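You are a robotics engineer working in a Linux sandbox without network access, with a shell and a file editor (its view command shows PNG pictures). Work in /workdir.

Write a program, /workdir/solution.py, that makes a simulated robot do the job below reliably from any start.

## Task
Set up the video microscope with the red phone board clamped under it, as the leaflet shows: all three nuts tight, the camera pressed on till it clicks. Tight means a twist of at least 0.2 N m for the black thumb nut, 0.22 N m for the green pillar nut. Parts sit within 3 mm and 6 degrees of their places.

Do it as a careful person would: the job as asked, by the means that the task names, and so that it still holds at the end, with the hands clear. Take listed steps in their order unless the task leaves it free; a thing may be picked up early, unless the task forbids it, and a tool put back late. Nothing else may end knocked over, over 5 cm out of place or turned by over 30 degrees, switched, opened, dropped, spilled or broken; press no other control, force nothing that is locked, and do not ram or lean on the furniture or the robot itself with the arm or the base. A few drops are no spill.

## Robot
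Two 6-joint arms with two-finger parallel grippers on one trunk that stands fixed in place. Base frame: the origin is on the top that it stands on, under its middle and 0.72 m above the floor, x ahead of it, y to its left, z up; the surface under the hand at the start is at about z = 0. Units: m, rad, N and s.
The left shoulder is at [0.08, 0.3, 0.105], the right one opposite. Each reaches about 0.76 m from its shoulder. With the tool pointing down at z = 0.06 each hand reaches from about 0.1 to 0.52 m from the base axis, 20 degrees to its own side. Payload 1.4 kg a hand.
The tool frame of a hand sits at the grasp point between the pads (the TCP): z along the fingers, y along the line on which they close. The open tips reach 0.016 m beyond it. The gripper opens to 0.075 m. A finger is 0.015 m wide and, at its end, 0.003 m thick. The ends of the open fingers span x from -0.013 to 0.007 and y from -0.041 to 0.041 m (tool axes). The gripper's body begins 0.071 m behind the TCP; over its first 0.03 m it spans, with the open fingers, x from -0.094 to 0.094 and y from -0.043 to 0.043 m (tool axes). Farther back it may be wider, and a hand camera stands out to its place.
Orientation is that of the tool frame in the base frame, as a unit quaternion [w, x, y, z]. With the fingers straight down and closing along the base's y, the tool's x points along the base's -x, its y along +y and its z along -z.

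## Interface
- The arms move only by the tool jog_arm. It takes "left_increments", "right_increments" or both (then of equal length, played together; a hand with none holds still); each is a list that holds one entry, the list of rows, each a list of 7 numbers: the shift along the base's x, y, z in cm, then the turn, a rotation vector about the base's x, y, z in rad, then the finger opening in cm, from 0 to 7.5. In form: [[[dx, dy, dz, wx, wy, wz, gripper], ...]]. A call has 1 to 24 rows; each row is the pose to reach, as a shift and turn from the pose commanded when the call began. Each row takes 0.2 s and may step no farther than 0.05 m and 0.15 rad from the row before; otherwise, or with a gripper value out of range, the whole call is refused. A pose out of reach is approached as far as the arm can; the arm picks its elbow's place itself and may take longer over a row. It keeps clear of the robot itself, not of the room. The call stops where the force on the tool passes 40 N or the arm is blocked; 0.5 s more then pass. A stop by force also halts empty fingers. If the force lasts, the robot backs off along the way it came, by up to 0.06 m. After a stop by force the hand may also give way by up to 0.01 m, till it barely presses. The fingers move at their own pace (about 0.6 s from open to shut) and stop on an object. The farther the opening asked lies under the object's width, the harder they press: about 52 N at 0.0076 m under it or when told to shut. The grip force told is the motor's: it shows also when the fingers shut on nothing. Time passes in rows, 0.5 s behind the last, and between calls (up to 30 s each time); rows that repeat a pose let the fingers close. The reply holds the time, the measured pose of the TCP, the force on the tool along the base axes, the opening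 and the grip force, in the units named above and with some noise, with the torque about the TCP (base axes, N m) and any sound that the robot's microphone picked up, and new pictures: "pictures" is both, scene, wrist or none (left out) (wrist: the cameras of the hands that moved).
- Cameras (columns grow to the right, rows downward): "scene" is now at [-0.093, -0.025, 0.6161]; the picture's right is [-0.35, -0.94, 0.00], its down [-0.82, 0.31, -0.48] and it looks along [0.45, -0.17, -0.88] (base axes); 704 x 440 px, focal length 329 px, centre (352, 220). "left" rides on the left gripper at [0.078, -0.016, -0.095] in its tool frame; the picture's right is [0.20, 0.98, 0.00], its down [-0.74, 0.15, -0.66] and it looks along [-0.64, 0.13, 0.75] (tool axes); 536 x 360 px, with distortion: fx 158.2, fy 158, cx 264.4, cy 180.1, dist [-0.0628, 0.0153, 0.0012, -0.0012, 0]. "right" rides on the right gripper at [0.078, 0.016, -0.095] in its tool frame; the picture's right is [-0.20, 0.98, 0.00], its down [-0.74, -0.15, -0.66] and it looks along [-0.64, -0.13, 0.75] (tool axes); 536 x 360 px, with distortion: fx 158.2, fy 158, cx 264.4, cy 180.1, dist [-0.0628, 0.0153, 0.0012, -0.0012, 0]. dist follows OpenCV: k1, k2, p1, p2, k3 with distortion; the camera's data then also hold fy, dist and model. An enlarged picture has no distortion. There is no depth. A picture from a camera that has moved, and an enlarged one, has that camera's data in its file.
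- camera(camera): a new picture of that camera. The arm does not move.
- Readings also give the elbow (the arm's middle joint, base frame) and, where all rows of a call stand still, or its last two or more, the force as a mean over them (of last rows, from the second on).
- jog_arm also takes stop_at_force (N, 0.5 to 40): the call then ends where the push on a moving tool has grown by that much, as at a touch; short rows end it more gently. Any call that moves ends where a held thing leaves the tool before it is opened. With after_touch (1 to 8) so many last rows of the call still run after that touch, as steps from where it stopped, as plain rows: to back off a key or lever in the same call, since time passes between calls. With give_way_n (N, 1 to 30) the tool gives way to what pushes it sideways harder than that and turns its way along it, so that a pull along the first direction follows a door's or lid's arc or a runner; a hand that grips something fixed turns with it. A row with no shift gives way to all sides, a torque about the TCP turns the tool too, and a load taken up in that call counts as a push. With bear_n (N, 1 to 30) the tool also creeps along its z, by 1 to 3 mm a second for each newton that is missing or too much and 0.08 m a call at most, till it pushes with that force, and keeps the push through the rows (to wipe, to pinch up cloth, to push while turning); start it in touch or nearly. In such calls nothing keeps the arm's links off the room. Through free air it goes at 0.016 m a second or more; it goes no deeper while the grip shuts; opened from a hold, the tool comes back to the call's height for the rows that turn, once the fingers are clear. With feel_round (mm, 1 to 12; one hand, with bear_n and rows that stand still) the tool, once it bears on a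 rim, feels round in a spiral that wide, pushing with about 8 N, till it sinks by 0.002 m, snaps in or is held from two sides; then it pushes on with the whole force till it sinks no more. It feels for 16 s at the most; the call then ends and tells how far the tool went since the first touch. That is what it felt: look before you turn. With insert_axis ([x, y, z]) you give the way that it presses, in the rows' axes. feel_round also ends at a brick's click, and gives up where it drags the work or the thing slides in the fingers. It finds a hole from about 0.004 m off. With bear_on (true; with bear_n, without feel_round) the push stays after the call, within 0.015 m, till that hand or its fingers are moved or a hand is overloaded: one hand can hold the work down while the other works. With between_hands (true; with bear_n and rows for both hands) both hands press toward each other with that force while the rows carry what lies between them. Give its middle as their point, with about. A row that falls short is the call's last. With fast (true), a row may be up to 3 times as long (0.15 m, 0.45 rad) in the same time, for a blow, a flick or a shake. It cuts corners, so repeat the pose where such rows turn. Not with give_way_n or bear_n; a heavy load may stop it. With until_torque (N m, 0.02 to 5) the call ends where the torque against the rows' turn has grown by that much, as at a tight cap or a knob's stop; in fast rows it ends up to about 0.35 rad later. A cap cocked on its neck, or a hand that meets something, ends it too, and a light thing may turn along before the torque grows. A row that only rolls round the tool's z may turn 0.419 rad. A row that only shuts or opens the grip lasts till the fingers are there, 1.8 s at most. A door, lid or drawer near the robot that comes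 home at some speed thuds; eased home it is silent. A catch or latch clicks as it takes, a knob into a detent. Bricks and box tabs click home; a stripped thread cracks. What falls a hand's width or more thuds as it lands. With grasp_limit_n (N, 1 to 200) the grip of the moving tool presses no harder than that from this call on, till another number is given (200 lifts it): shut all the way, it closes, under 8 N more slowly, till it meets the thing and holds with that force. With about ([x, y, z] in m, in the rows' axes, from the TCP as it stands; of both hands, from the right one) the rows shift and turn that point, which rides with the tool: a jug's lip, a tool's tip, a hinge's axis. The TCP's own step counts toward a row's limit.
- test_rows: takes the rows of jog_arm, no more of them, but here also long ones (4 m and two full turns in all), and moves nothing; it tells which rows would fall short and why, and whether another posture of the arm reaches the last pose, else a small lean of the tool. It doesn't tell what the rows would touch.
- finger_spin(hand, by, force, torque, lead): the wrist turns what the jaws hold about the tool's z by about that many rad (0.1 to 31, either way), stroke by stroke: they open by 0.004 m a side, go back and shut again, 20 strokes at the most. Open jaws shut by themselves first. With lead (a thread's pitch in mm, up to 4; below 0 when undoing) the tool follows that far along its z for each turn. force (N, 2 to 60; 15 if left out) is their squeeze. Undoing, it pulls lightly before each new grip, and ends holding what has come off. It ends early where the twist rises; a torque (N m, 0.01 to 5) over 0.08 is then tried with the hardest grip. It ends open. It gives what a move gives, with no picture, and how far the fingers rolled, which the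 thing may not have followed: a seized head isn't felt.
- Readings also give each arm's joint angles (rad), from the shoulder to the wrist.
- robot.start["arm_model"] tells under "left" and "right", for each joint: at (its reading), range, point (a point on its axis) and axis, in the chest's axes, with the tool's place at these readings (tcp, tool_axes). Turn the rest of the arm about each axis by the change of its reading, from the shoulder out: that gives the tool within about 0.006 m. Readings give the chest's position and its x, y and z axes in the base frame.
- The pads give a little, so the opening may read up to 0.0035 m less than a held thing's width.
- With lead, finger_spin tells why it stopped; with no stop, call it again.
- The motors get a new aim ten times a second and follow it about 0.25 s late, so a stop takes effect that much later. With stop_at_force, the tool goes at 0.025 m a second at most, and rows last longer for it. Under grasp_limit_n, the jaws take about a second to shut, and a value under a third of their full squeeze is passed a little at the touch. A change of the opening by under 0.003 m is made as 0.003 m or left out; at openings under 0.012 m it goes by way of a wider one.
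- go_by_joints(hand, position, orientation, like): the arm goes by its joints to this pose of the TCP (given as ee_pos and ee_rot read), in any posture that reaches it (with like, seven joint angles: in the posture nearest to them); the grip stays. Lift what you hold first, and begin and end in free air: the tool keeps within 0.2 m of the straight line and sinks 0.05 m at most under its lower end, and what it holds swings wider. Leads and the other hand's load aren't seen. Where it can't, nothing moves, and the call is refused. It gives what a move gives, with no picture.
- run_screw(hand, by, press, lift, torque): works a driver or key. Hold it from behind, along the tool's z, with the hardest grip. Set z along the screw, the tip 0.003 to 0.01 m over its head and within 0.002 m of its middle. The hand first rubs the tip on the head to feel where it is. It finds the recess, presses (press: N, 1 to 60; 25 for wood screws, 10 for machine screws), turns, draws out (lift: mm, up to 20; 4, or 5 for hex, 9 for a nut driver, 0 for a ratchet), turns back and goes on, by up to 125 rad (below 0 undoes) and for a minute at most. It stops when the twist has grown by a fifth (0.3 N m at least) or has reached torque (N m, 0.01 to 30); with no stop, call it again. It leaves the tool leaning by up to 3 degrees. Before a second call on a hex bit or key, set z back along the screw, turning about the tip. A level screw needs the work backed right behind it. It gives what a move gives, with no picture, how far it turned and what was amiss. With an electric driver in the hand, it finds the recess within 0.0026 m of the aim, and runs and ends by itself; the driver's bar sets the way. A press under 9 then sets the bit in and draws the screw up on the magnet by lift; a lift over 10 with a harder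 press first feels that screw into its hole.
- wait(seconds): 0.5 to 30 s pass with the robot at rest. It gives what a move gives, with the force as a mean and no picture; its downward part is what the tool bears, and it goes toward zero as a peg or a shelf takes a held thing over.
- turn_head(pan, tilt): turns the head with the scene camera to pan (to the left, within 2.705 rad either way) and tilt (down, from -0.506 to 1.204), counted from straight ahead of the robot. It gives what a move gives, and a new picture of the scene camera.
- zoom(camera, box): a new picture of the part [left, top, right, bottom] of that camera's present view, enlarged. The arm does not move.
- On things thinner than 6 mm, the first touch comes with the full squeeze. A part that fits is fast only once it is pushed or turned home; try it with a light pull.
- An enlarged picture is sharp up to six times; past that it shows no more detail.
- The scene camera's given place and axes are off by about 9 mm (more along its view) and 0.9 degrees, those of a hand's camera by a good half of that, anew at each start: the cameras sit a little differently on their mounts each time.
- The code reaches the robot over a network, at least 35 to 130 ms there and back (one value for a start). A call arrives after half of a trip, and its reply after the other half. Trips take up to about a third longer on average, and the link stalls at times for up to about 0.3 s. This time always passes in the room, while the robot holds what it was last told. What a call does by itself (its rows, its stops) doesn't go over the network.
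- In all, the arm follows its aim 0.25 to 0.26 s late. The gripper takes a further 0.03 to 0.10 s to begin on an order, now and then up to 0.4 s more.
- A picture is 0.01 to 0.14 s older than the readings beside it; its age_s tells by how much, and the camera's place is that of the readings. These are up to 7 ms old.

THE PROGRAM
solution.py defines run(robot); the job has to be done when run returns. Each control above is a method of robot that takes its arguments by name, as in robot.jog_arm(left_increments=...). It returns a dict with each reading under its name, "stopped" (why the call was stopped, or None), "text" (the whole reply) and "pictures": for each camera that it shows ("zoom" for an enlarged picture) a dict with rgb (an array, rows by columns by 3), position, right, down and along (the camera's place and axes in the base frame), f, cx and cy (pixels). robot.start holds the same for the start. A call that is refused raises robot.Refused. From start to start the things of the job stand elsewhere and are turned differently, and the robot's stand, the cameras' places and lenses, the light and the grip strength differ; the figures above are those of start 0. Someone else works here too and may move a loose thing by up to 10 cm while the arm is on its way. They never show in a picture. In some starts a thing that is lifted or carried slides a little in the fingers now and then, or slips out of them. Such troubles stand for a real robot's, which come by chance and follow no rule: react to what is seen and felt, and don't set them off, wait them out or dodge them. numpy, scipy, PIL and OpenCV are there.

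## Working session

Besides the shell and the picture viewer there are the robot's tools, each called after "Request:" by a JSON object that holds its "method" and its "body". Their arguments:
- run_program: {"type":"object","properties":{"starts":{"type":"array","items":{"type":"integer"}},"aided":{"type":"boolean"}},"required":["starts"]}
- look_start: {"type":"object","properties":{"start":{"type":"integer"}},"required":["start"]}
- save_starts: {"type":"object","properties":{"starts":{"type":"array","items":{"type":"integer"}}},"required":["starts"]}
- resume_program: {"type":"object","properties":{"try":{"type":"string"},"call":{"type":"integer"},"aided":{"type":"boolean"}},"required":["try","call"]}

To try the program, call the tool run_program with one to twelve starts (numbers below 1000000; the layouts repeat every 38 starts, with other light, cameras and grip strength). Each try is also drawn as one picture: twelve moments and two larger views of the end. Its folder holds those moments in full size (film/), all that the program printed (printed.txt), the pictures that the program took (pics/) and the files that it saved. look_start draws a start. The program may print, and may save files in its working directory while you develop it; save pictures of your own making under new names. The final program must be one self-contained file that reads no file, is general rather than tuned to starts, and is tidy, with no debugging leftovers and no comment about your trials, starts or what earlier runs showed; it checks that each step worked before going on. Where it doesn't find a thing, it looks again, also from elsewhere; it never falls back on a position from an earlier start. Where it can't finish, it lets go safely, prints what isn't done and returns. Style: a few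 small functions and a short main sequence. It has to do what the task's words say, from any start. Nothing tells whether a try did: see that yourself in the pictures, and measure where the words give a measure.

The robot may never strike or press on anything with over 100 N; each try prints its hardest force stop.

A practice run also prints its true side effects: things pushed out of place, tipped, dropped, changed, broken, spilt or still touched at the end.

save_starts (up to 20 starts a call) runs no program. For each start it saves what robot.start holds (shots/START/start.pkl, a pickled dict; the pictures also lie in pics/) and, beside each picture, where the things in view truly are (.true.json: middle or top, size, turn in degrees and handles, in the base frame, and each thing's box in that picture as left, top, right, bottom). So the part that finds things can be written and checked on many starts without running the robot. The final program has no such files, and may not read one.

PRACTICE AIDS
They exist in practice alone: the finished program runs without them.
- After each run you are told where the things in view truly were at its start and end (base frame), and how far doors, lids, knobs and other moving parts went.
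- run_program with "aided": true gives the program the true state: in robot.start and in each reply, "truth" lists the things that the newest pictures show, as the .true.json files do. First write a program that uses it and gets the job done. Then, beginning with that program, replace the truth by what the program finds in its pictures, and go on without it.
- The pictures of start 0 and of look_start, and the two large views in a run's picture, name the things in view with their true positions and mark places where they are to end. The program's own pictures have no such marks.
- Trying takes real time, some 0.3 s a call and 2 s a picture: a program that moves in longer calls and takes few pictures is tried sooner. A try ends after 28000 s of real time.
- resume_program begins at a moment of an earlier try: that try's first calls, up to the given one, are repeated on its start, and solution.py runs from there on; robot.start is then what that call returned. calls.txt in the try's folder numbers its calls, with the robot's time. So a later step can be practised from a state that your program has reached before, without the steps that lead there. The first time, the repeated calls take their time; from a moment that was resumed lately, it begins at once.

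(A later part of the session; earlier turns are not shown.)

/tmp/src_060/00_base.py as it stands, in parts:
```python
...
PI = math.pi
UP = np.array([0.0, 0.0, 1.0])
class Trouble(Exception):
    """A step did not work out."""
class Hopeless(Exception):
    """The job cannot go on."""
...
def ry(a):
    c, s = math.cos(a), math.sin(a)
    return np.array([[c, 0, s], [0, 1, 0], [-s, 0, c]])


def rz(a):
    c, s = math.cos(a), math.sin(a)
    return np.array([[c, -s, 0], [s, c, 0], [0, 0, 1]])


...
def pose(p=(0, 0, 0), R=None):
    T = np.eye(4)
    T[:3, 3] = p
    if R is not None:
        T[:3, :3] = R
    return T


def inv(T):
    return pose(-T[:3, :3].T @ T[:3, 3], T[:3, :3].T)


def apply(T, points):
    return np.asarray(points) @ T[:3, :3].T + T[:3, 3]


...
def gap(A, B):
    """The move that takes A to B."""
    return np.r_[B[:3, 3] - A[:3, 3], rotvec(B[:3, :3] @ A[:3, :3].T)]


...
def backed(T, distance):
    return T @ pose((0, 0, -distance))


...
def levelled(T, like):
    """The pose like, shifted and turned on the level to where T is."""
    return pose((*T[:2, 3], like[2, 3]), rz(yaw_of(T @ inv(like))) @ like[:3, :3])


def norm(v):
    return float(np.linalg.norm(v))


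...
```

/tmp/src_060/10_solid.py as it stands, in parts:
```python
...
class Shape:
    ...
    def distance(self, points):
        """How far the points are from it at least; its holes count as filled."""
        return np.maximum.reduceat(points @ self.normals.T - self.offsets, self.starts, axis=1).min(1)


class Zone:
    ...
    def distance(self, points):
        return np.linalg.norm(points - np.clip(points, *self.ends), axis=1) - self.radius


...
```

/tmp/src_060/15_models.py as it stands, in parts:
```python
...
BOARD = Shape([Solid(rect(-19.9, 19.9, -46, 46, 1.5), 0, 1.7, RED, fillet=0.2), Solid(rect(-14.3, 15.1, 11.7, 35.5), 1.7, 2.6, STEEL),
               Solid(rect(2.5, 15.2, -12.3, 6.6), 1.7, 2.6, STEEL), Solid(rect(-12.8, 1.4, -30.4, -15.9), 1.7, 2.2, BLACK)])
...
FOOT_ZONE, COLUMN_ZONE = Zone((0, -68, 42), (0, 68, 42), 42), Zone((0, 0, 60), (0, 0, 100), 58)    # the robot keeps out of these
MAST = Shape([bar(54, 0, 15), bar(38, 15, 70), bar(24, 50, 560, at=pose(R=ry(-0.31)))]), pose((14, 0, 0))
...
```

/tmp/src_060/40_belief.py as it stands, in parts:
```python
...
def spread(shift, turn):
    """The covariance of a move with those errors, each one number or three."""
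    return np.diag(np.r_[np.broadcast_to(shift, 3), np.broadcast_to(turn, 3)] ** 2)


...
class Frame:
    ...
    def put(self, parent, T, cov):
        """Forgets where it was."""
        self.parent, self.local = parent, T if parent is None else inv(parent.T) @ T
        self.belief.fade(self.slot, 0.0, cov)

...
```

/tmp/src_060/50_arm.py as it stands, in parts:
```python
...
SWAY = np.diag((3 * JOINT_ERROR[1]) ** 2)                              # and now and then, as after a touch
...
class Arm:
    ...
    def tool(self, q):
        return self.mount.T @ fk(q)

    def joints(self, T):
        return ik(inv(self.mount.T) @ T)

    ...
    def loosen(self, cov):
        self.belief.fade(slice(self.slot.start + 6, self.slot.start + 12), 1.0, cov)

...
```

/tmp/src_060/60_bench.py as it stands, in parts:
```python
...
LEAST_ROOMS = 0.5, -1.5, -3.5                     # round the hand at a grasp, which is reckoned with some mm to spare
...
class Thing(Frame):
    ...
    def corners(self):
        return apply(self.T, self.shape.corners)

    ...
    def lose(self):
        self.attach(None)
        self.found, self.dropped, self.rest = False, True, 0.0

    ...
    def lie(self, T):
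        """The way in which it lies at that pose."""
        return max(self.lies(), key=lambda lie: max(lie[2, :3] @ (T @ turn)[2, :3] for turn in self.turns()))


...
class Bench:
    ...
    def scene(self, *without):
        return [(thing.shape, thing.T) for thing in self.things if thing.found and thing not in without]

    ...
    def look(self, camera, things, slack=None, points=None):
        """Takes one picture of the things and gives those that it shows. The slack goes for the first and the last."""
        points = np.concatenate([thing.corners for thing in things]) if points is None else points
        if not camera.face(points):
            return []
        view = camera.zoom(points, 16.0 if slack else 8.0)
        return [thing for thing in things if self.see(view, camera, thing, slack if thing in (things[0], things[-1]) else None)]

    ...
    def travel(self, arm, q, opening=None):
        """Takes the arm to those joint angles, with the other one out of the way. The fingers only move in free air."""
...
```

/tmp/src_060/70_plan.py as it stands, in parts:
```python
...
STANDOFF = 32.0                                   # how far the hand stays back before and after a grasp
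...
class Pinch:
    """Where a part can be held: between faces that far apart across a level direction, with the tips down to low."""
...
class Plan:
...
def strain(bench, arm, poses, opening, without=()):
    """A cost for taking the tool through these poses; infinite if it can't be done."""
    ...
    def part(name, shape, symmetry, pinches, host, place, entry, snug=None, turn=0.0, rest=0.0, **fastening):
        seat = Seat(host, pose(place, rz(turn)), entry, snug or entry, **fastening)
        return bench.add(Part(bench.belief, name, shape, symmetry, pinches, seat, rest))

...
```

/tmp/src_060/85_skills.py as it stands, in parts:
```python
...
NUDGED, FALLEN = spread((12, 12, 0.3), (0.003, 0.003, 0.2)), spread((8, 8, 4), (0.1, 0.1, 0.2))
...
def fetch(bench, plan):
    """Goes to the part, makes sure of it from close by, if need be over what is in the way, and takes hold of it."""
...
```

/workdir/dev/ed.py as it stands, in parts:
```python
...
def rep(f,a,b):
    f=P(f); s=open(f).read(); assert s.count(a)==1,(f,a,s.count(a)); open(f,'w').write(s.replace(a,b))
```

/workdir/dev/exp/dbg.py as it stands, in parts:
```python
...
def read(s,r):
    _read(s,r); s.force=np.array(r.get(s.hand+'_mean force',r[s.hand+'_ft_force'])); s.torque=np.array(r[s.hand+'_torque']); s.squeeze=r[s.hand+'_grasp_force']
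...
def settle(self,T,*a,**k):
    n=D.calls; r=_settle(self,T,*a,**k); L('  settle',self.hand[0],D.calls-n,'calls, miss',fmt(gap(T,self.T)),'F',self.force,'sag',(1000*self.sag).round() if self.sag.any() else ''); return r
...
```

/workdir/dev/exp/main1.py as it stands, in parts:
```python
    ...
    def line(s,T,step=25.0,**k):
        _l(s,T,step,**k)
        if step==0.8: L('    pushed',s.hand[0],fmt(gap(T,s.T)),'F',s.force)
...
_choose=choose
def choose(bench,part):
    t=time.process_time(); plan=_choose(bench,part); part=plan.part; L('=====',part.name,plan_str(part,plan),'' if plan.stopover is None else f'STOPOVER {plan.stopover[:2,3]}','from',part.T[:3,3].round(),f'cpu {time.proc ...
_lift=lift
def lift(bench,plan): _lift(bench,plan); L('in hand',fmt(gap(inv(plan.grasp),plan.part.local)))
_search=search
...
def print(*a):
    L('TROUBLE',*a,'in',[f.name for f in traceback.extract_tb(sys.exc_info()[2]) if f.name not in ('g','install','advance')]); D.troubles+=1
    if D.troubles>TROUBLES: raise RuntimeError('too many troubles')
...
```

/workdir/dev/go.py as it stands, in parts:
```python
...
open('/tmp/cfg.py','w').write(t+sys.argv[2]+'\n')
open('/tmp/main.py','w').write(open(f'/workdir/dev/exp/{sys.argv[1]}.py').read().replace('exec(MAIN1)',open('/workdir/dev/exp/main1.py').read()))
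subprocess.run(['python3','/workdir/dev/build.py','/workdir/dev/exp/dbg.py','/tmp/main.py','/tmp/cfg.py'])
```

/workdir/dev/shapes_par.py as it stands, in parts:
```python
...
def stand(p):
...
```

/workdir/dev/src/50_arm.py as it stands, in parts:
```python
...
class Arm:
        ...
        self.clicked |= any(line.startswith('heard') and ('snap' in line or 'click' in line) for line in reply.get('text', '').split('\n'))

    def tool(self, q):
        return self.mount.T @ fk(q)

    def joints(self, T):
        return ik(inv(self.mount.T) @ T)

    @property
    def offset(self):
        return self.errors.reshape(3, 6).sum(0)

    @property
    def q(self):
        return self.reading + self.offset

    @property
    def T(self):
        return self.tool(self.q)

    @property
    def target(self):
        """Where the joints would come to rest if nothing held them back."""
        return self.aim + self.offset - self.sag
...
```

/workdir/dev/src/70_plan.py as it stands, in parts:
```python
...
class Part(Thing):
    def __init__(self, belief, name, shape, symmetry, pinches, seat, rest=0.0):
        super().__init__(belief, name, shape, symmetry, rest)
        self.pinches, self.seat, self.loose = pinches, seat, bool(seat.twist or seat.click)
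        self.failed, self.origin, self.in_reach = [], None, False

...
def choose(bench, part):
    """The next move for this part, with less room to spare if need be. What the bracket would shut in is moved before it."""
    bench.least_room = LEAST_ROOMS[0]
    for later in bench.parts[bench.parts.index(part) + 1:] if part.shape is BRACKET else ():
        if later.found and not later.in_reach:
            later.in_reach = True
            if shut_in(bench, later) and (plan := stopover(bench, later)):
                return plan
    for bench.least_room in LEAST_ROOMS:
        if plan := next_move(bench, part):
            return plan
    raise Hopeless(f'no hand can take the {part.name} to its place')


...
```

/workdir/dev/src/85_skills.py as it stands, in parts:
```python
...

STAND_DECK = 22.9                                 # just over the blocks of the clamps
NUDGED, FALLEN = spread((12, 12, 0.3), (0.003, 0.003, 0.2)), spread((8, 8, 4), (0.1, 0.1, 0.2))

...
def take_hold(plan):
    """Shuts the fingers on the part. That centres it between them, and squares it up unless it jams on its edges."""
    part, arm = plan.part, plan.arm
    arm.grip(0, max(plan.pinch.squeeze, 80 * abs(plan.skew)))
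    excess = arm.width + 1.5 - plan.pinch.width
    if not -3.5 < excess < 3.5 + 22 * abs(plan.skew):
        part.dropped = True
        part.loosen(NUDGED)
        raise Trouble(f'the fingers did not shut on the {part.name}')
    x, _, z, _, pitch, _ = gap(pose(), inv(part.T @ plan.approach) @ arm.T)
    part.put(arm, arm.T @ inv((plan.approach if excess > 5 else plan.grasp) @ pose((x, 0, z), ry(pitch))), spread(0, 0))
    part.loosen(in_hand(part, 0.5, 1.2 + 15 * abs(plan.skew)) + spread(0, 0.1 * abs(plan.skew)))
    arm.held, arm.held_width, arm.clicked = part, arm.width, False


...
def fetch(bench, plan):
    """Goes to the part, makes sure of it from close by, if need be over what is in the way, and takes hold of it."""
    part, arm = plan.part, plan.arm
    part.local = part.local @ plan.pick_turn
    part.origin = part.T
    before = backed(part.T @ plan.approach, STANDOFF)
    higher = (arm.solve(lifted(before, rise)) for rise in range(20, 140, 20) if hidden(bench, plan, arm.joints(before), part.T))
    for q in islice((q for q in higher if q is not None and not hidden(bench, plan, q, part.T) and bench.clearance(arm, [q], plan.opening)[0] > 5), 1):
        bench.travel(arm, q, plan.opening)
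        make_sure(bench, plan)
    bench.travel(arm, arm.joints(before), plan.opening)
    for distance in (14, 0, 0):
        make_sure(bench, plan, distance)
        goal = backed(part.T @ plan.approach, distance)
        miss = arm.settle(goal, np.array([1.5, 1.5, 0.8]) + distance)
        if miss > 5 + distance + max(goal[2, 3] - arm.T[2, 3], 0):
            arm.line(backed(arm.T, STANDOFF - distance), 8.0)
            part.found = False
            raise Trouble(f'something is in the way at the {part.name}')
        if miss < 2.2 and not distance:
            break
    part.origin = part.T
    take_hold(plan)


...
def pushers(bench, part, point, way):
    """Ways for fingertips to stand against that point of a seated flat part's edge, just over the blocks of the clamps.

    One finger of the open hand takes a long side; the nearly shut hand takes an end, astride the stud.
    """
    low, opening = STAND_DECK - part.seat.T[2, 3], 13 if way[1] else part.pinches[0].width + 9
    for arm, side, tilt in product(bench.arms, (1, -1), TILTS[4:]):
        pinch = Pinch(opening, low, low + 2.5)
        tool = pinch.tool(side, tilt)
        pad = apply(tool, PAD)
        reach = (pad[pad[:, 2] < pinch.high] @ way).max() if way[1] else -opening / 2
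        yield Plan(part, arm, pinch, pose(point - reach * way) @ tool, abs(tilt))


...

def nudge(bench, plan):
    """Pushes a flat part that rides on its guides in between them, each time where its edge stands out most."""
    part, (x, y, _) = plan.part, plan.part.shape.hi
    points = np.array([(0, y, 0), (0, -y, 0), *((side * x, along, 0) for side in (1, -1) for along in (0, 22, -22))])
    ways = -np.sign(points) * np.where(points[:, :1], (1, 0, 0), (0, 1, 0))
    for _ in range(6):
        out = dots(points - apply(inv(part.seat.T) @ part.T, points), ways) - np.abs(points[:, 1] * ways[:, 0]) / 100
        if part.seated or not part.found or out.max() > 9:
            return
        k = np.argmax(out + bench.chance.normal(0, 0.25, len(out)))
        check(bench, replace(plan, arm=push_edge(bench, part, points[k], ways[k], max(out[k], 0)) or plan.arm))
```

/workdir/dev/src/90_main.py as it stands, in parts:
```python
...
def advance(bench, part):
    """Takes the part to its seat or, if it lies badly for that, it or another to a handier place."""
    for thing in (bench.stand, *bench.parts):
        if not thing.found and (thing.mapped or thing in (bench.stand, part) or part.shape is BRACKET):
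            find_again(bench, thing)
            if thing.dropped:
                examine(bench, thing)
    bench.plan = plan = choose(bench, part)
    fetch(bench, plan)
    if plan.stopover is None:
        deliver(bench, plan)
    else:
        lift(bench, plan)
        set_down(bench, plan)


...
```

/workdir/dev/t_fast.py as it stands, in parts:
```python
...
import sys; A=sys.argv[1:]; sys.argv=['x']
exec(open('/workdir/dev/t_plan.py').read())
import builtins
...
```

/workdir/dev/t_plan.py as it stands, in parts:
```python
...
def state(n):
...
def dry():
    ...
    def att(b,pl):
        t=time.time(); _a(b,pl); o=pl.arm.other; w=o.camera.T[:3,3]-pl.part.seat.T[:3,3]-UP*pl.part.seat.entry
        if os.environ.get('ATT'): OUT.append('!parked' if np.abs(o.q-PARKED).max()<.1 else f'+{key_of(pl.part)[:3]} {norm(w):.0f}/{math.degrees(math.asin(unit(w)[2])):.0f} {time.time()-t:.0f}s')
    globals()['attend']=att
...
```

```bash
cd /workdir; export OMP_NUM_THREADS=1; grep -n "def sunk" -A8 dev/src/*.py | cut -c1-190; grep -n "self.points\|self.sketch" dev/src/10_solid.py | cut -c1-200; cat > /tmp/ed25.py <<'EOF'
exec(open('/workdir/dev/ed.py').read())
rep('70',"self.failed, self.origin, self.in_reach = [], None, False","self.failed, self.fumbles, self.origin, self.in_reach = [], 0, None, False")
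rep('70','''    @property
    def home(self):''','''    @property
    def propped(self):
        """Whether it has fallen so that it lies on or leans against something, away from its guide."""
        flat = self.corners[:, 2].min() < 3 and norm(gap(levelled(self.T, self.lie(self.T)), self.T)[3:]) < 0.12
        return self.dropped and not flat and not self.engaged

    @property
    def home(self):''')
rep('85','''        part.dropped = True
        part.loosen(NUDGED)''','''        part.dropped, part.fumbles = True, part.fumbles + 1
        part.loosen(NUDGED)''')
rep('85',"    arm.held, arm.held_width, arm.clicked = part, arm.width, False","    arm.held, arm.held_width, arm.clicked, part.fumbles = part, arm.width, False, 0")
rep('85','''            part.found = False
            raise Trouble(f'something''','''            part.found, part.fumbles = False, part.fumbles + 1
            raise Trouble(f'something''')
rep('85','''def nudge(bench, plan):''','''def strokes(bench, part):
    """Level strokes of the fingertips that push a part toward open table: their cost, hand, first pose and shift."""
    def room(points):
        return min(bench.clutter.distance(points).min() - 5, *(shape.distance(apply(inv(T), points)).min() for shape, T in others))

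    points, others = apply(part.T, part.shape.points) - part.middle, bench.scene(part) + [(FOOT_ZONE, arm.foot) for arm in bench.arms] + [MAST]
    for angle, length in product(np.arange(0, 2 * PI, PI / 6), (35, 70)):
        way, side, _ = rz(angle).T
        rooms = [room(points + part.middle + way * gone + 2 * UP) for gone in np.arange(0, length + 1, 7)]
        if min(rooms) < min(rooms[0], 1) - 1:
            continue
        crowded = (25 - min(room((points + part.middle + way * length) * (1, 1, 0) + 8 * UP), 25)) / 12 + 1 - length / 70
        for low in np.linspace(points[:, 2].min() + 1, points[:, 2].max() - 4, 5):
            met = points[(points[:, 2] > low + 3) & (np.abs(points @ side) < 12)] @ way
            for arm, hand, tilt in product(bench.arms, (1, -1), (-0.3, 0, 0.3, 0.6) if len(met) else ()):
                start = pose(part.middle + way * (met.min() - 20)) @ Pinch(NEARLY_SHUT, low, low + 3, angle + PI / 2).tool(hand, tilt)
                cost = strain(bench, arm, [start, backed(start, STANDOFF)], NEARLY_SHUT)
                if cost < np.inf:
                    stroke = [pose(way * gone) @ start for gone in np.linspace(0, length + 13, 10)]
                    cost += 2 * strain(bench, arm, [*stroke, backed(stroke[-1], STANDOFF)], NEARLY_SHUT, [part])
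                    yield cost + crowded + abs(tilt) / 2 + (low - points[:, 2].min()) / 40, arm, start, way * (length + 13)


def shove(bench, part):
    """Pushes a fallen part that can't be taken off whatever props it up, and tells whether it could try that."""
    if part.shape is BOARD or not part.propped:
        return False
    bench.least_room = LEAST_ROOMS[0]
    cost, arm, start, shift = min(strokes(bench, part), key=lambda stroke: stroke[0] + bench.chance.uniform(0, 0.3), default=[np.inf] * 4)
    if cost == np.inf:
        return False
    start, part.fumbles = inv(part.T) @ start, 0
    bench.travel(arm, arm.joints(backed(part.T @ start, STANDOFF)), NEARLY_SHUT)
    bench.look(arm.camera, [bench.stand, part], {arm: SWAY})
    part.lose()
    if arm.settle(part.T @ start, 1.5) < 6:
        arm.line(pose(shift) @ part.T @ start, 3.0)
    arm.line(backed(arm.aimed, STANDOFF), 8.0)
    return True


def nudge(bench, plan):''')
rep('85',"STAND_DECK = 22.9                                 # just over the blocks of the clamps","STAND_DECK = 22.9                                 # just over the blocks of the clamps\nNEARLY_SHUT = 13.0")
rep('85',"13 if way[1] else","NEARLY_SHUT if way[1] else")
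rep('70','''            return plan
    raise Hopeless(f'no hand can take the {part.name} to its place')
''','''            return plan
    return None
''')
rep('70','''"""The next move for this part, with less room to spare if need be. What''','''"""The next move for this part, with less room to spare if need be, or None. What''')
rep('90','''    bench.plan = plan = choose(bench, part)
    fetch(bench, plan)
''','''    bench.plan = plan = choose(bench, part)
    if (not plan or part.fumbles > 1) and shove(bench, part):
        return
    if not plan:
        raise Hopeless(f'no hand can take the {part.name} to its place')
    fetch(bench, plan)
''')
rep('/workdir/dev/exp/main1.py',"plan=_choose(bench,part); part=plan.part;","plan=_choose(bench,part)\n    if not plan: L('NO PLAN',part.name); return None\n    part=plan.part;")
EOF
python3 /tmp/ed25.py; cat > /tmp/r97.py <<'EOF'
import sys; sys.argv=['x']
exec(open('/workdir/dev/t_plan.py').read())
b,parts=state('21'); p=parts[0]; S=b.stand.T
print(S[:3,3].round())
for a in b.arms: a.verdicts={}
p.fumbles=0; p.dropped=True
for nm,T in (('stud',S@pose((-19,43,36),ry(-0.58))@pose((0,0,-3.5))),('deck edge',S@pose((-72,0,9),ry(-0.3))@pose((0,0,-1))),('on deck',S@pose((55,55,22.7),rz(0.3)))):
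    p.put(None,T,spread(1,.01)); p.found=True; t=time.time()
    ss=sorted(strokes(b,p),key=lambda s:s[0]); print(nm,p.propped,p.corners[:,2].min().round(1),len(ss),f'{time.time()-t:.0f}s')
    for c,a,st,sh in ss[:4]: print('  ',round(c,2),a.hand,apply(inv(S)@st,(0,0,16)).round(),sh.round(),st[:3,2].round(2))
EOF
python3 /tmp/r97.py 2>&1 | tail -30
```

```text
dev/src/25_search.py:41:def sunk(shape, T, others):
dev/src/25_search.py-42-    """Whether the shape, at that pose, would be well inside another."""
dev/src/25_search.py-43-    level = np.abs(T[2, :3]) < 0.7
dev/src/25_search.py-44-    inner = np.concatenate([shape.middle + (shape.points - shape.middle) * np.where(level, share, 1) for share in (0.3, 0.8)])
dev/src/25_search.py-45-    near = [(other, inv(U) @ T) for other, U in others if norm(apply(U, other.middle) - apply(T, shape.middle)) < shape.radius + other.radius]
dev/src/25_search.py-46-    return any(other.distance(apply(U, inner)).min() < -0.5 for other, U in near)
dev/src/25_search.py-47-
dev/src/25_search.py-48-
dev/src/25_search.py-49-def surfaced(shape, T, eye, others):
88:            self.points = a[edge] + (b - a)[edge] * share[:, None]
91:            self.sketch = self.points[::len(self.points) // 70 + 1]
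[ 278. -183.    0.]
stud True 17.7 156 3s
   2.94 left [27. 43. 51.] [-83.   0.   0.] [ 0.3  -0.   -0.96]
   3.44 left [30. 43. 43.] [-83.   0.   0.] [ 0.3  -0.   -0.96]
   3.81 right [ 19. -24.  41.] [-41.  72.   0.] [-0.  0. -1.]
   3.83 left [-20. -34.  45.] [ 0. 83.  0.] [-0.   -0.56 -0.83]
deck edge True -0.2 129 2s
   3.25 right [-73. -72.  13.] [ 0. 83.  0.] [ 0.  0. -1.]
   3.35 right [-72.  72.   9.] [ -0. -83.   0.] [ 0.  0. -1.]
   3.43 right [-73. -72.   9.] [ 0. 83.  0.] [ 0.  0. -1.]
   3.45 right [-72.  72.  13.] [ -0. -83.   0.] [ 0.  0. -1.]
on deck True 22.7 4 2s
   inf right [108.  55.  24.] [-48.   0.   0.] [ 0. -0. -1.]
   inf right [108.  55.  24.] [-48.   0.   0.] [ 0. -0. -1.]
   inf right [108.  55.  24.] [-83.   0.   0.] [ 0. -0. -1.]
   inf right [108.  55.  24.] [-83.   0.   0.] [ 0. -0. -1.]
```

```bash
cd /workdir; ls; ls dev dev/src; cat /tmp/ed25.py
```

```text
__pycache__
dev
leaf.png
m.png
m1.png
m2.png
pics
runs
shots
solution.py
start0
dev:
build.py
cache
ck.py
ed.py
exp
go.py
kin0.py
lib.py
log.sh
mock.py
mont.py
plans.sh
shapes_par.py
src
stand_fit.pkl
stands.json
sum.py
t_cal.py
t_cal2.py
t_cal3.py
t_col.py
t_drop.py
t_fast.py
t_find.py
t_fing.py
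t_fing2.py
t_kin.py
t_lie.py
t_miss.py
t_obs.py
t_parts.py
t_plan.py
t_refit.py
t_seat.py
t_stand.py
t_stands.py
t_tell.py
t_why.py
truth.py
util.py
views.py

dev/src:
00_base.py
10_solid.py
15_models.py
20_vision.py
25_search.py
30_kin.py
40_belief.py
50_arm.py
60_bench.py
70_plan.py
80_survey.py
85_skills.py
90_main.py
exec(open('/workdir/dev/ed.py').read())
rep('70',"self.failed, self.origin, self.in_reach = [], None, False","self.failed, self.fumbles, self.origin, self.in_reach = [], 0, None, False")
rep('70','''    @property
    def home(self):''','''    @property
    def propped(self):
        """Whether it has fallen so that it lies on or leans against something, away from its guide."""
        flat = self.corners[:, 2].min() < 3 and norm(gap(levelled(self.T, self.lie(self.T)), self.T)[3:]) < 0.12
        return self.dropped and not flat and not self.engaged

    @property
    def home(self):''')
rep('85','''        part.dropped = True
        part.loosen(NUDGED)''','''        part.dropped, part.fumbles = True, part.fumbles + 1
        part.loosen(NUDGED)''')
rep('85',"    arm.held, arm.held_width, arm.clicked = part, arm.width, False","    arm.held, arm.held_width, arm.clicked, part.fumbles = part, arm.width, False, 0")
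rep('85','''            part.found = False
            raise Trouble(f'something''','''            part.found, part.fumbles = False, part.fumbles + 1
            raise Trouble(f'something''')
rep('85','''def nudge(bench, plan):''','''def strokes(bench, part):
    """Level strokes of the fingertips that push a part toward open table: their cost, hand, first pose and shift."""
    def room(points):
        return min(bench.clutter.distance(points).min() - 5, *(shape.distance(apply(inv(T), points)).min() for shape, T in others))

    points, others = apply(part.T, part.shape.points) - part.middle, bench.scene(part) + [(FOOT_ZONE, arm.foot) for arm in bench.arms] + [MAST]
    for angle, length in product(np.arange(0, 2 * PI, PI / 6), (35, 70)):
        way, side, _ = rz(angle).T
        rooms = [room(points + part.middle + way * gone + 2 * UP) for gone in np.arange(0, length + 1, 7)]
        if min(rooms) < min(rooms[0], 1) - 1:
            continue
        crowded = (25 - min(room((points + part.middle + way * length) * (1, 1, 0) + 8 * UP), 25)) / 12 + 1 - length / 70
        for low in np.linspace(points[:, 2].min() + 1, points[:, 2].max() - 4, 5):
            met = points[(points[:, 2] > low + 3) & (np.abs(points @ side) < 12)] @ way
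            for arm, hand, tilt in product(bench.arms, (1, -1), (-0.3, 0, 0.3, 0.6) if len(met) else ()):
                start = pose(part.middle + way * (met.min() - 20)) @ Pinch(NEARLY_SHUT, low, low + 3, angle + PI / 2).tool(hand, tilt)
                cost = strain(bench, arm, [start, backed(start, STANDOFF)], NEARLY_SHUT)
                if cost < np.inf:
                    stroke = [pose(way * gone) @ start for gone in np.linspace(0, length + 13, 10)]
                    cost += 2 * strain(bench, arm, [*stroke, backed(stroke[-1], STANDOFF)], NEARLY_SHUT, [part])
                    yield cost + crowded + abs(tilt) / 2 + (low - points[:, 2].min()) / 40, arm, start, way * (length + 13)


def shove(bench, part):
    """Pushes a fallen part that can't be taken off whatever props it up, and tells whether it could try that."""
    if part.shape is BOARD or not part.propped:
        return False
    bench.least_room = LEAST_ROOMS[0]
    cost, arm, start, shift = min(strokes(bench, part), key=lambda stroke: stroke[0] + bench.chance.uniform(0, 0.3), default=[np.inf] * 4)
    if cost == np.inf:
        return False
    start, part.fumbles = inv(part.T) @ start, 0
    bench.travel(arm, arm.joints(backed(part.T @ start, STANDOFF)), NEARLY_SHUT)
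    bench.look(arm.camera, [bench.stand, part], {arm: SWAY})
    part.lose()
    if arm.settle(part.T @ start, 1.5) < 6:
        arm.line(pose(shift) @ part.T @ start, 3.0)
    arm.line(backed(arm.aimed, STANDOFF), 8.0)
    return True


def nudge(bench, plan):''')
rep('85',"STAND_DECK = 22.9                                 # just over the blocks of the clamps","STAND_DECK = 22.9                                 # just over the blocks of the clamps\nNEARLY_SHUT = 13.0")
rep('85',"13 if way[1] else","NEARLY_SHUT if way[1] else")
rep('70','''            return plan
    raise Hopeless(f'no hand can take the {part.name} to its place')
''','''            return plan
    return None
''')
rep('70','''"""The next move for this part, with less room to spare if need be. What''','''"""The next move for this part, with less room to spare if need be, or None. What''')
rep('90','''    bench.plan = plan = choose(bench, part)
    fetch(bench, plan)
''','''    bench.plan = plan = choose(bench, part)
    if (not plan or part.fumbles > 1) and shove(bench, part):
        return
    if not plan:
        raise Hopeless(f'no hand can take the {part.name} to its place')
    fetch(bench, plan)
''')
rep('/workdir/dev/exp/main1.py',"plan=_choose(bench,part); part=plan.part;","plan=_choose(bench,part)\n    if not plan: L('NO PLAN',part.name); return None\n    part=plan.part;")
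```

```bash
cd /workdir; cat dev/src/90_main.py; cat dev/exp/main1.py; cat dev/go.py; sed -n 1,140p runs/061*97*/calls.txt 2>/dev/null | cut -c1-150 | sed -n 60,110p; ls runs | tail -15
```

```text
# ---------------------------------------------------------------- the job

def prepare(bench):
    """Finds the stand and the parts, and learns the errors of the arms and cameras."""
    for arm in bench.arms:
        rise(arm)
    survey_table(bench)
    if not bench.stand.found:
        find_again(bench, bench.stand)
    calibrate(bench)
    for part in bench.parts:
        if not part.found:
            search(bench, part)


def deliver(bench, plan):
    """Brings the held part to its seat, fastens it and lets go."""
    part = plan.part
    if not (part.loose and part.engaged):
        lift(bench, plan)
        carry(bench, plan)
        if part.shape is BOARD:
            lay(bench, plan)
        else:
            insert(bench, plan)
    if part.seat.twist:
        screw_down(plan)
    if part.seat.click:
        press_on(plan)
    let_go(plan, part.seat.host)
    check(bench, plan)
    if part.shape in (CRADLE, BOARD):
        nudge(bench, plan)
    if not part.seated:
        raise Trouble(f'the {part.name} does not sit right')


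def advance(bench, part):
    """Takes the part to its seat or, if it lies badly for that, it or another to a handier place."""
    for thing in (bench.stand, *bench.parts):
        if not thing.found and (thing.mapped or thing in (bench.stand, part) or part.shape is BRACKET):
            find_again(bench, thing)
            if thing.dropped:
                examine(bench, thing)
    bench.plan = plan = choose(bench, part)
    if (not plan or part.fumbles > 1) and shove(bench, part):
        return
    if not plan:
        raise Hopeless(f'no hand can take the {part.name} to its place')
    fetch(bench, plan)
    if plan.stopover is None:
        deliver(bench, plan)
    else:
        lift(bench, plan)
        set_down(bench, plan)


def withdraw(bench, arm):
    """Raises an empty hand over the loose things, as far as there is room."""
    path, room = [], min(bench.clearance(arm, [arm.q], arm.width)[0], 10) - 1
    for rise in np.arange(10, 125 - arm.T[2, 3], 10):
        q = arm.solve(lifted(arm.aimed, rise))
        if q is None or bench.clearance(arm, [q], arm.width)[0] < room:
            break
        path.append(q)
    arm.send(path)


def recover(bench, plan):
    """Frees the hand after something went wrong."""
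    part, arm = plan.part, plan.arm
    if arm.held and part.engaged and plan.stopover is None:
        plan.drop = max(part.miss[2], 0)
        let_go(plan, part.seat.host)
        check(bench, plan)
    elif arm.held:
        lift(bench, plan)
        spots = [part.origin] if part.shape is BOARD else free_spots(bench, part) or [part.origin]
        spots += [] if part.origin[2, 2] > 0.7 else free_spots(bench, part, part.lie(part.origin))
        set_down(bench, min((setting_down(bench, [plan], T) for T in spots), key=lambda way: way.cost))
    else:
        if arm.width < plan.pinch.width + 6:
            arm.grip(plan.opening)
        if part.near_seat and plan.stopover is None:
            check(bench, plan)
        elif not part.found:
            withdraw(bench, arm)


def install(bench, part):
    """Brings one part to its seat, beginning anew whenever something goes wrong."""
    unfinished = None
    for _ in range(14):
        try:
            if unfinished:
                recover(bench, unfinished)
            bench.plan = unfinished = None
            if not part.seated:
                advance(bench, part)
        except Trouble as trouble:
            print(f'{trouble}; trying again')
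            unfinished = bench.plan
            if unfinished:
                unfinished.part.failed.append(unfinished)
        if part.seated and not unfinished:
            return
    raise Hopeless(f'the {part.name} could not be put in its place')


def finish(bench):
    """Lays down what is still held and takes both hands clear."""
    for arm in bench.arms:
        try:
            if arm.held:
                recover(bench, bench.plan)
            bench.park(arm)
        except Trouble as trouble:
            print(f'The {arm.hand} hand is not clear: {trouble}')


def run(robot):
    bench = Bench(robot)
    add_kit(bench)
    try:
        prepare(bench)
        for part in bench.parts:
            install(bench, part)
    except (Trouble, Hopeless) as trouble:
        print(f'Stopped: {trouble}. Not in place:', ', '.join(part.name for part in bench.parts if not part.seated))
    finish(bench)
def off(plan):
    part=plan.part; return fmt(min((gap(g,part.T) for g in (plan.goal,part.seat.T)),key=lambda e:norm(e[3:])))
def _trace(name,method):
    f=globals()[name]
    def g(*a,**k):
        plan=next(x for x in a if isinstance(x,Plan)); arm=plan.arm; _s=getattr(arm,method); n=D.calls
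        def send(*b,**kk):
            try: _s(*b,**kk)
            finally:
                if name!='screw_down' or arm.opening==0: L(f'    {name}: off',off(plan),'aim',gap(arm.T,arm.aimed)[:3].round(1),'F',arm.force,'T',arm.torque if name!='slide' else '',f'w {arm.width:.1f}')
        setattr(arm,method,send)
        try: r=f(*a,**k); L('  ',name.upper(),D.calls-n,f'drop {plan.drop:.0f}'); return r
        finally: delattr(arm,method)
    globals()[name]=g
_trace('slide','line'); _trace('screw_down','send'); _trace('press_on','send')
_wiggle=wiggle
def wiggle(bench,plan,T,size,depth,hopping=False):
    _wiggle(bench,plan,T,size,depth,hopping); L('WIGGLE' if size==4 else 'TAMP' if size>4 else 'ROCK',key_of(plan.part),'hop' if hopping else 'ros',off(plan),f'level {plan.part.seat.snug:.1f} rest {resting_height(plan):.1f} F',plan.arm.force)
_lay=lay; OFFSET=0; D.forced=[]
def force(plan,h):
    if OFFSET and D.forced.count(plan.part.name)<(1 if plan.part.shape is BOARD else REPEAT):
        D.forced.append(plan.part.name); e=np.random.default_rng().normal(0,OFFSET,3); plan.arm.glide(over(plan.part,moved(plan.goal,np.array([e[0],e[1],0,0,0,e[2]/70])),h)); L('FORCED',e); return True
def lay(bench,plan):
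    n=D.calls; _lay(bench,plan); L('LAID',D.calls-n,off(plan)); force(plan,3)
_enter=enter; _slide=slide; REPEAT=1
def enter(bench,plan):
    D.skip=plan.part.shape is CRADLE and force(plan,5.5)
    if not D.skip: _enter(bench,plan)
def slide(bench,plan):
    return D.skip or _slide(bench,plan)
_push=push_edge
def push_edge(bench,part,point,way,distance):
    L('PUSH',point[:2],f'{distance:.1f}'); _l=Arm.line
    def line(s,T,step=25.0,**k):
        _l(s,T,step,**k)
        if step==0.8: L('    pushed',s.hand[0],fmt(gap(T,s.T)),'F',s.force)
    Arm.line=line
    try: return _push(bench,part,point,way,distance)
    finally: Arm.line=_l
_beside=beside_stud
def beside_stud(plan,k):
    _r=plan.arm.relax
    def relax(): L('FELT',off(plan),'F',plan.arm.force); _r()
    plan.arm.relax=relax
    try: return _beside(plan,k)
    finally: del plan.arm.relax
_choose=choose
def choose(bench,part):
    t=time.process_time(); plan=_choose(bench,part)
    if not plan: L('NO PLAN',part.name); return None
    part=plan.part; L('=====',part.name,plan_str(part,plan),'' if plan.stopover is None else f'STOPOVER {plan.stopover[:2,3]}','from',part.T[:3,3].round(),f'cpu {time.process_time()-t:.0f}',f'LEAN {math.acos(min(plan.seat_turn[2,2],1)):.2f} j3 {plan.arm.offset[3]:.3f}'); return plan
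_lift=lift
def lift(bench,plan): _lift(bench,plan); L('in hand',fmt(gap(inv(plan.grasp),plan.part.local)))
_search=search
def search(bench,thing,*a):
    L('SEARCH',thing.name); n=len(VIEWS); r=_search(bench,thing,*a); L('FOUND' if r else 'FOUND NOT',thing.name,thing.T[:3,3].round(),f'up {thing.T[2,2]:.2f}','views',len(VIEWS)-n); return r
def truth_of(bench,part,cam):
    return [t for t in (bench.robot.camera(camera=cam).get('truth',[]) if TRUE else []) if TRUTH.get(t['name'],[0])[0]==key_of(part) and norm(1000*np.array(t['centre'])[:2]-part.middle[:2])<25]
_check=check
def check(bench,plan):
    part=plan.part; _check(bench,plan); L('RESULT',part.name,part.seated,off(plan),*[f"TRUE {(1000*np.array(t['foot_top_z'])).round()}" for t in truth_of(bench,part,plan.arm.hand)])
def print(*a):
    L('TROUBLE',*a,'in',[f.name for f in traceback.extract_tb(sys.exc_info()[2]) if f.name not in ('g','install','advance')]); D.troubles+=1
    if D.troubles>TROUBLES: raise RuntimeError('too many troubles')
DROP=[]; _send=Arm.send
def send(s,path,**k):
    p=s.held
    if p and key_of(p) in DROP and sys._getframe(1).f_code.co_name=='swing':
        DROP.remove(key_of(p)); n=min(int(np.random.default_rng().uniform(3,16)),len(path))
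        _send(s,path[:n]); L('TROUBLE forced drop',p.T[:3,3].round()); s.opening=s.width+7; _send(s,[path[n-1]]*2); s.opening=0; return _send(s,[path[n-1]]*5)
    return _send(s,path,**k)
Arm.send=send
_attend=attend
def attend(bench,plan):
    _attend(bench,plan); w=plan.arm.other.camera.T[:3,3]-plan.part.seat.T[:3,3]-UP*plan.part.seat.entry; L('attend',f'{norm(w):.0f} mm {math.degrees(math.asin(unit(w)[2])):.0f} deg')
_survey_table=survey_table
def survey_table(bench): _survey_table(bench); L('MISSING',[t.name for t in bench.things if not t.found])
D.troubles=0; TRUE=True; TROUBLES=12; TODO=range(16)
def run(robot):
    robot=Spy(robot)
    try:
        if BLOB: bench,stand,parts=restore(robot,BLOB); D.calls=CALL; D.bench=bench
        else:
            D.bench=bench=Bench(robot); add_kit(bench); parts=bench.parts; stand=bench.stand
            prepare(bench); L('STAND',stand.T[:2,3].round(),round(math.degrees(yaw_of(stand.T))))
        for k,part in enumerate(parts):
            if part.seated or k not in TODO: continue
            save(str(k),(bench,stand,parts))
            try:
                install(bench,part)
                for _ in range((REPEAT-1)*(OFFSET>0 and k==0)): part.seated=False; part.failed=[]; install(bench,part)
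            except Hopeless as t:
                L('TROUBLE',t)
                if k in (0,6,7,8,9,10) or any(a.held for a in bench.arms): raise
                L('SKIP',part.name)
        save('end',(bench,stand,parts)); finish(bench)
        L('DONE',f'cpu {time.process_time():.0f}',time.strftime('%H:%M:%S'))
    except Exception: L('FAILED',traceback.format_exc()); sys.stdout.write(traceback.format_exc()[-150:])
_admits=Arm.admits
def admits(s,path,opening):
    n=D.calls; r=_admits(s,path,opening)
    if D.calls>n: L('ADMITS',r,path[1].round(2),opening)
    return r
Arm.admits=admits
"""go.py MAIN 'python settings' [checkpoint file]"""
import sys,base64,subprocess,re
t='BLOB=None\n'
if len(sys.argv)>3: t=f"BLOB={base64.b64encode(open(sys.argv[3],'rb').read())!r}\nCALL={re.findall(r'_(\d+)\.z',sys.argv[3])[0]}\n"
open('/tmp/cfg.py','w').write(t+sys.argv[2]+'\n')
open('/tmp/main.py','w').write(open(f'/workdir/dev/exp/{sys.argv[1]}.py').read().replace('exec(MAIN1)',open('/workdir/dev/exp/main1.py').read()))
subprocess.run(['python3','/workdir/dev/build.py','/workdir/dev/exp/dbg.py','/tmp/main.py','/tmp/cfg.py'])
60 124.3 s zoom
61 127.0 s jog_arm
62 130.2 s jog_arm
63 131.9 s jog_arm
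64 132.0 s zoom
65 132.3 s zoom
66 142.4 s jog_arm
67 143.9 s jog_arm
68 144.0 s zoom
69 147.1 s jog_arm
70 148.9 s jog_arm
71 149.7 s jog_arm
72 151.2 s jog_arm
73 152.8 s jog_arm
74 154.7 s jog_arm
75 156.0 s jog_arm
76 157.7 s jog_arm
77 157.9 s zoom
78 160.7 s jog_arm
79 160.8 s zoom
80 163.5 s jog_arm
81 166.7 s jog_arm
82 168.2 s jog_arm
83 168.3 s zoom
84 168.5 s zoom
85 172.1 s jog_arm
86 173.7 s wait
87 175.3 s jog_arm
88 176.4 s jog_arm
89 176.6 s zoom
90 212.0 s jog_arm
91 212.9 s go_by_joints
92 214.2 s jog_arm
93 215.7 s jog_arm
94 221.3 s jog_arm
95 222.3 s jog_arm
96 222.5 s zoom
97 224.5 s jog_arm
98 224.7 s zoom
99 246.7 s jog_arm
100 248.0 s jog_arm
101 249.4 s jog_arm
102 254.2 s jog_arm
103 254.3 s zoom
104 254.7 s zoom
105 290.1 s jog_arm
106 291.4 s jog_arm
107 291.6 s zoom
108 294.3 s jog_arm
109 294.4 s zoom
110 297.2 s jog_arm
060_start81
060_start83
060_start85
061_start100
061_start101
061_start89
061_start90
061_start91
061_start92
061_start93
061_start94
061_start95
061_start97
061_start98
061_start99
```

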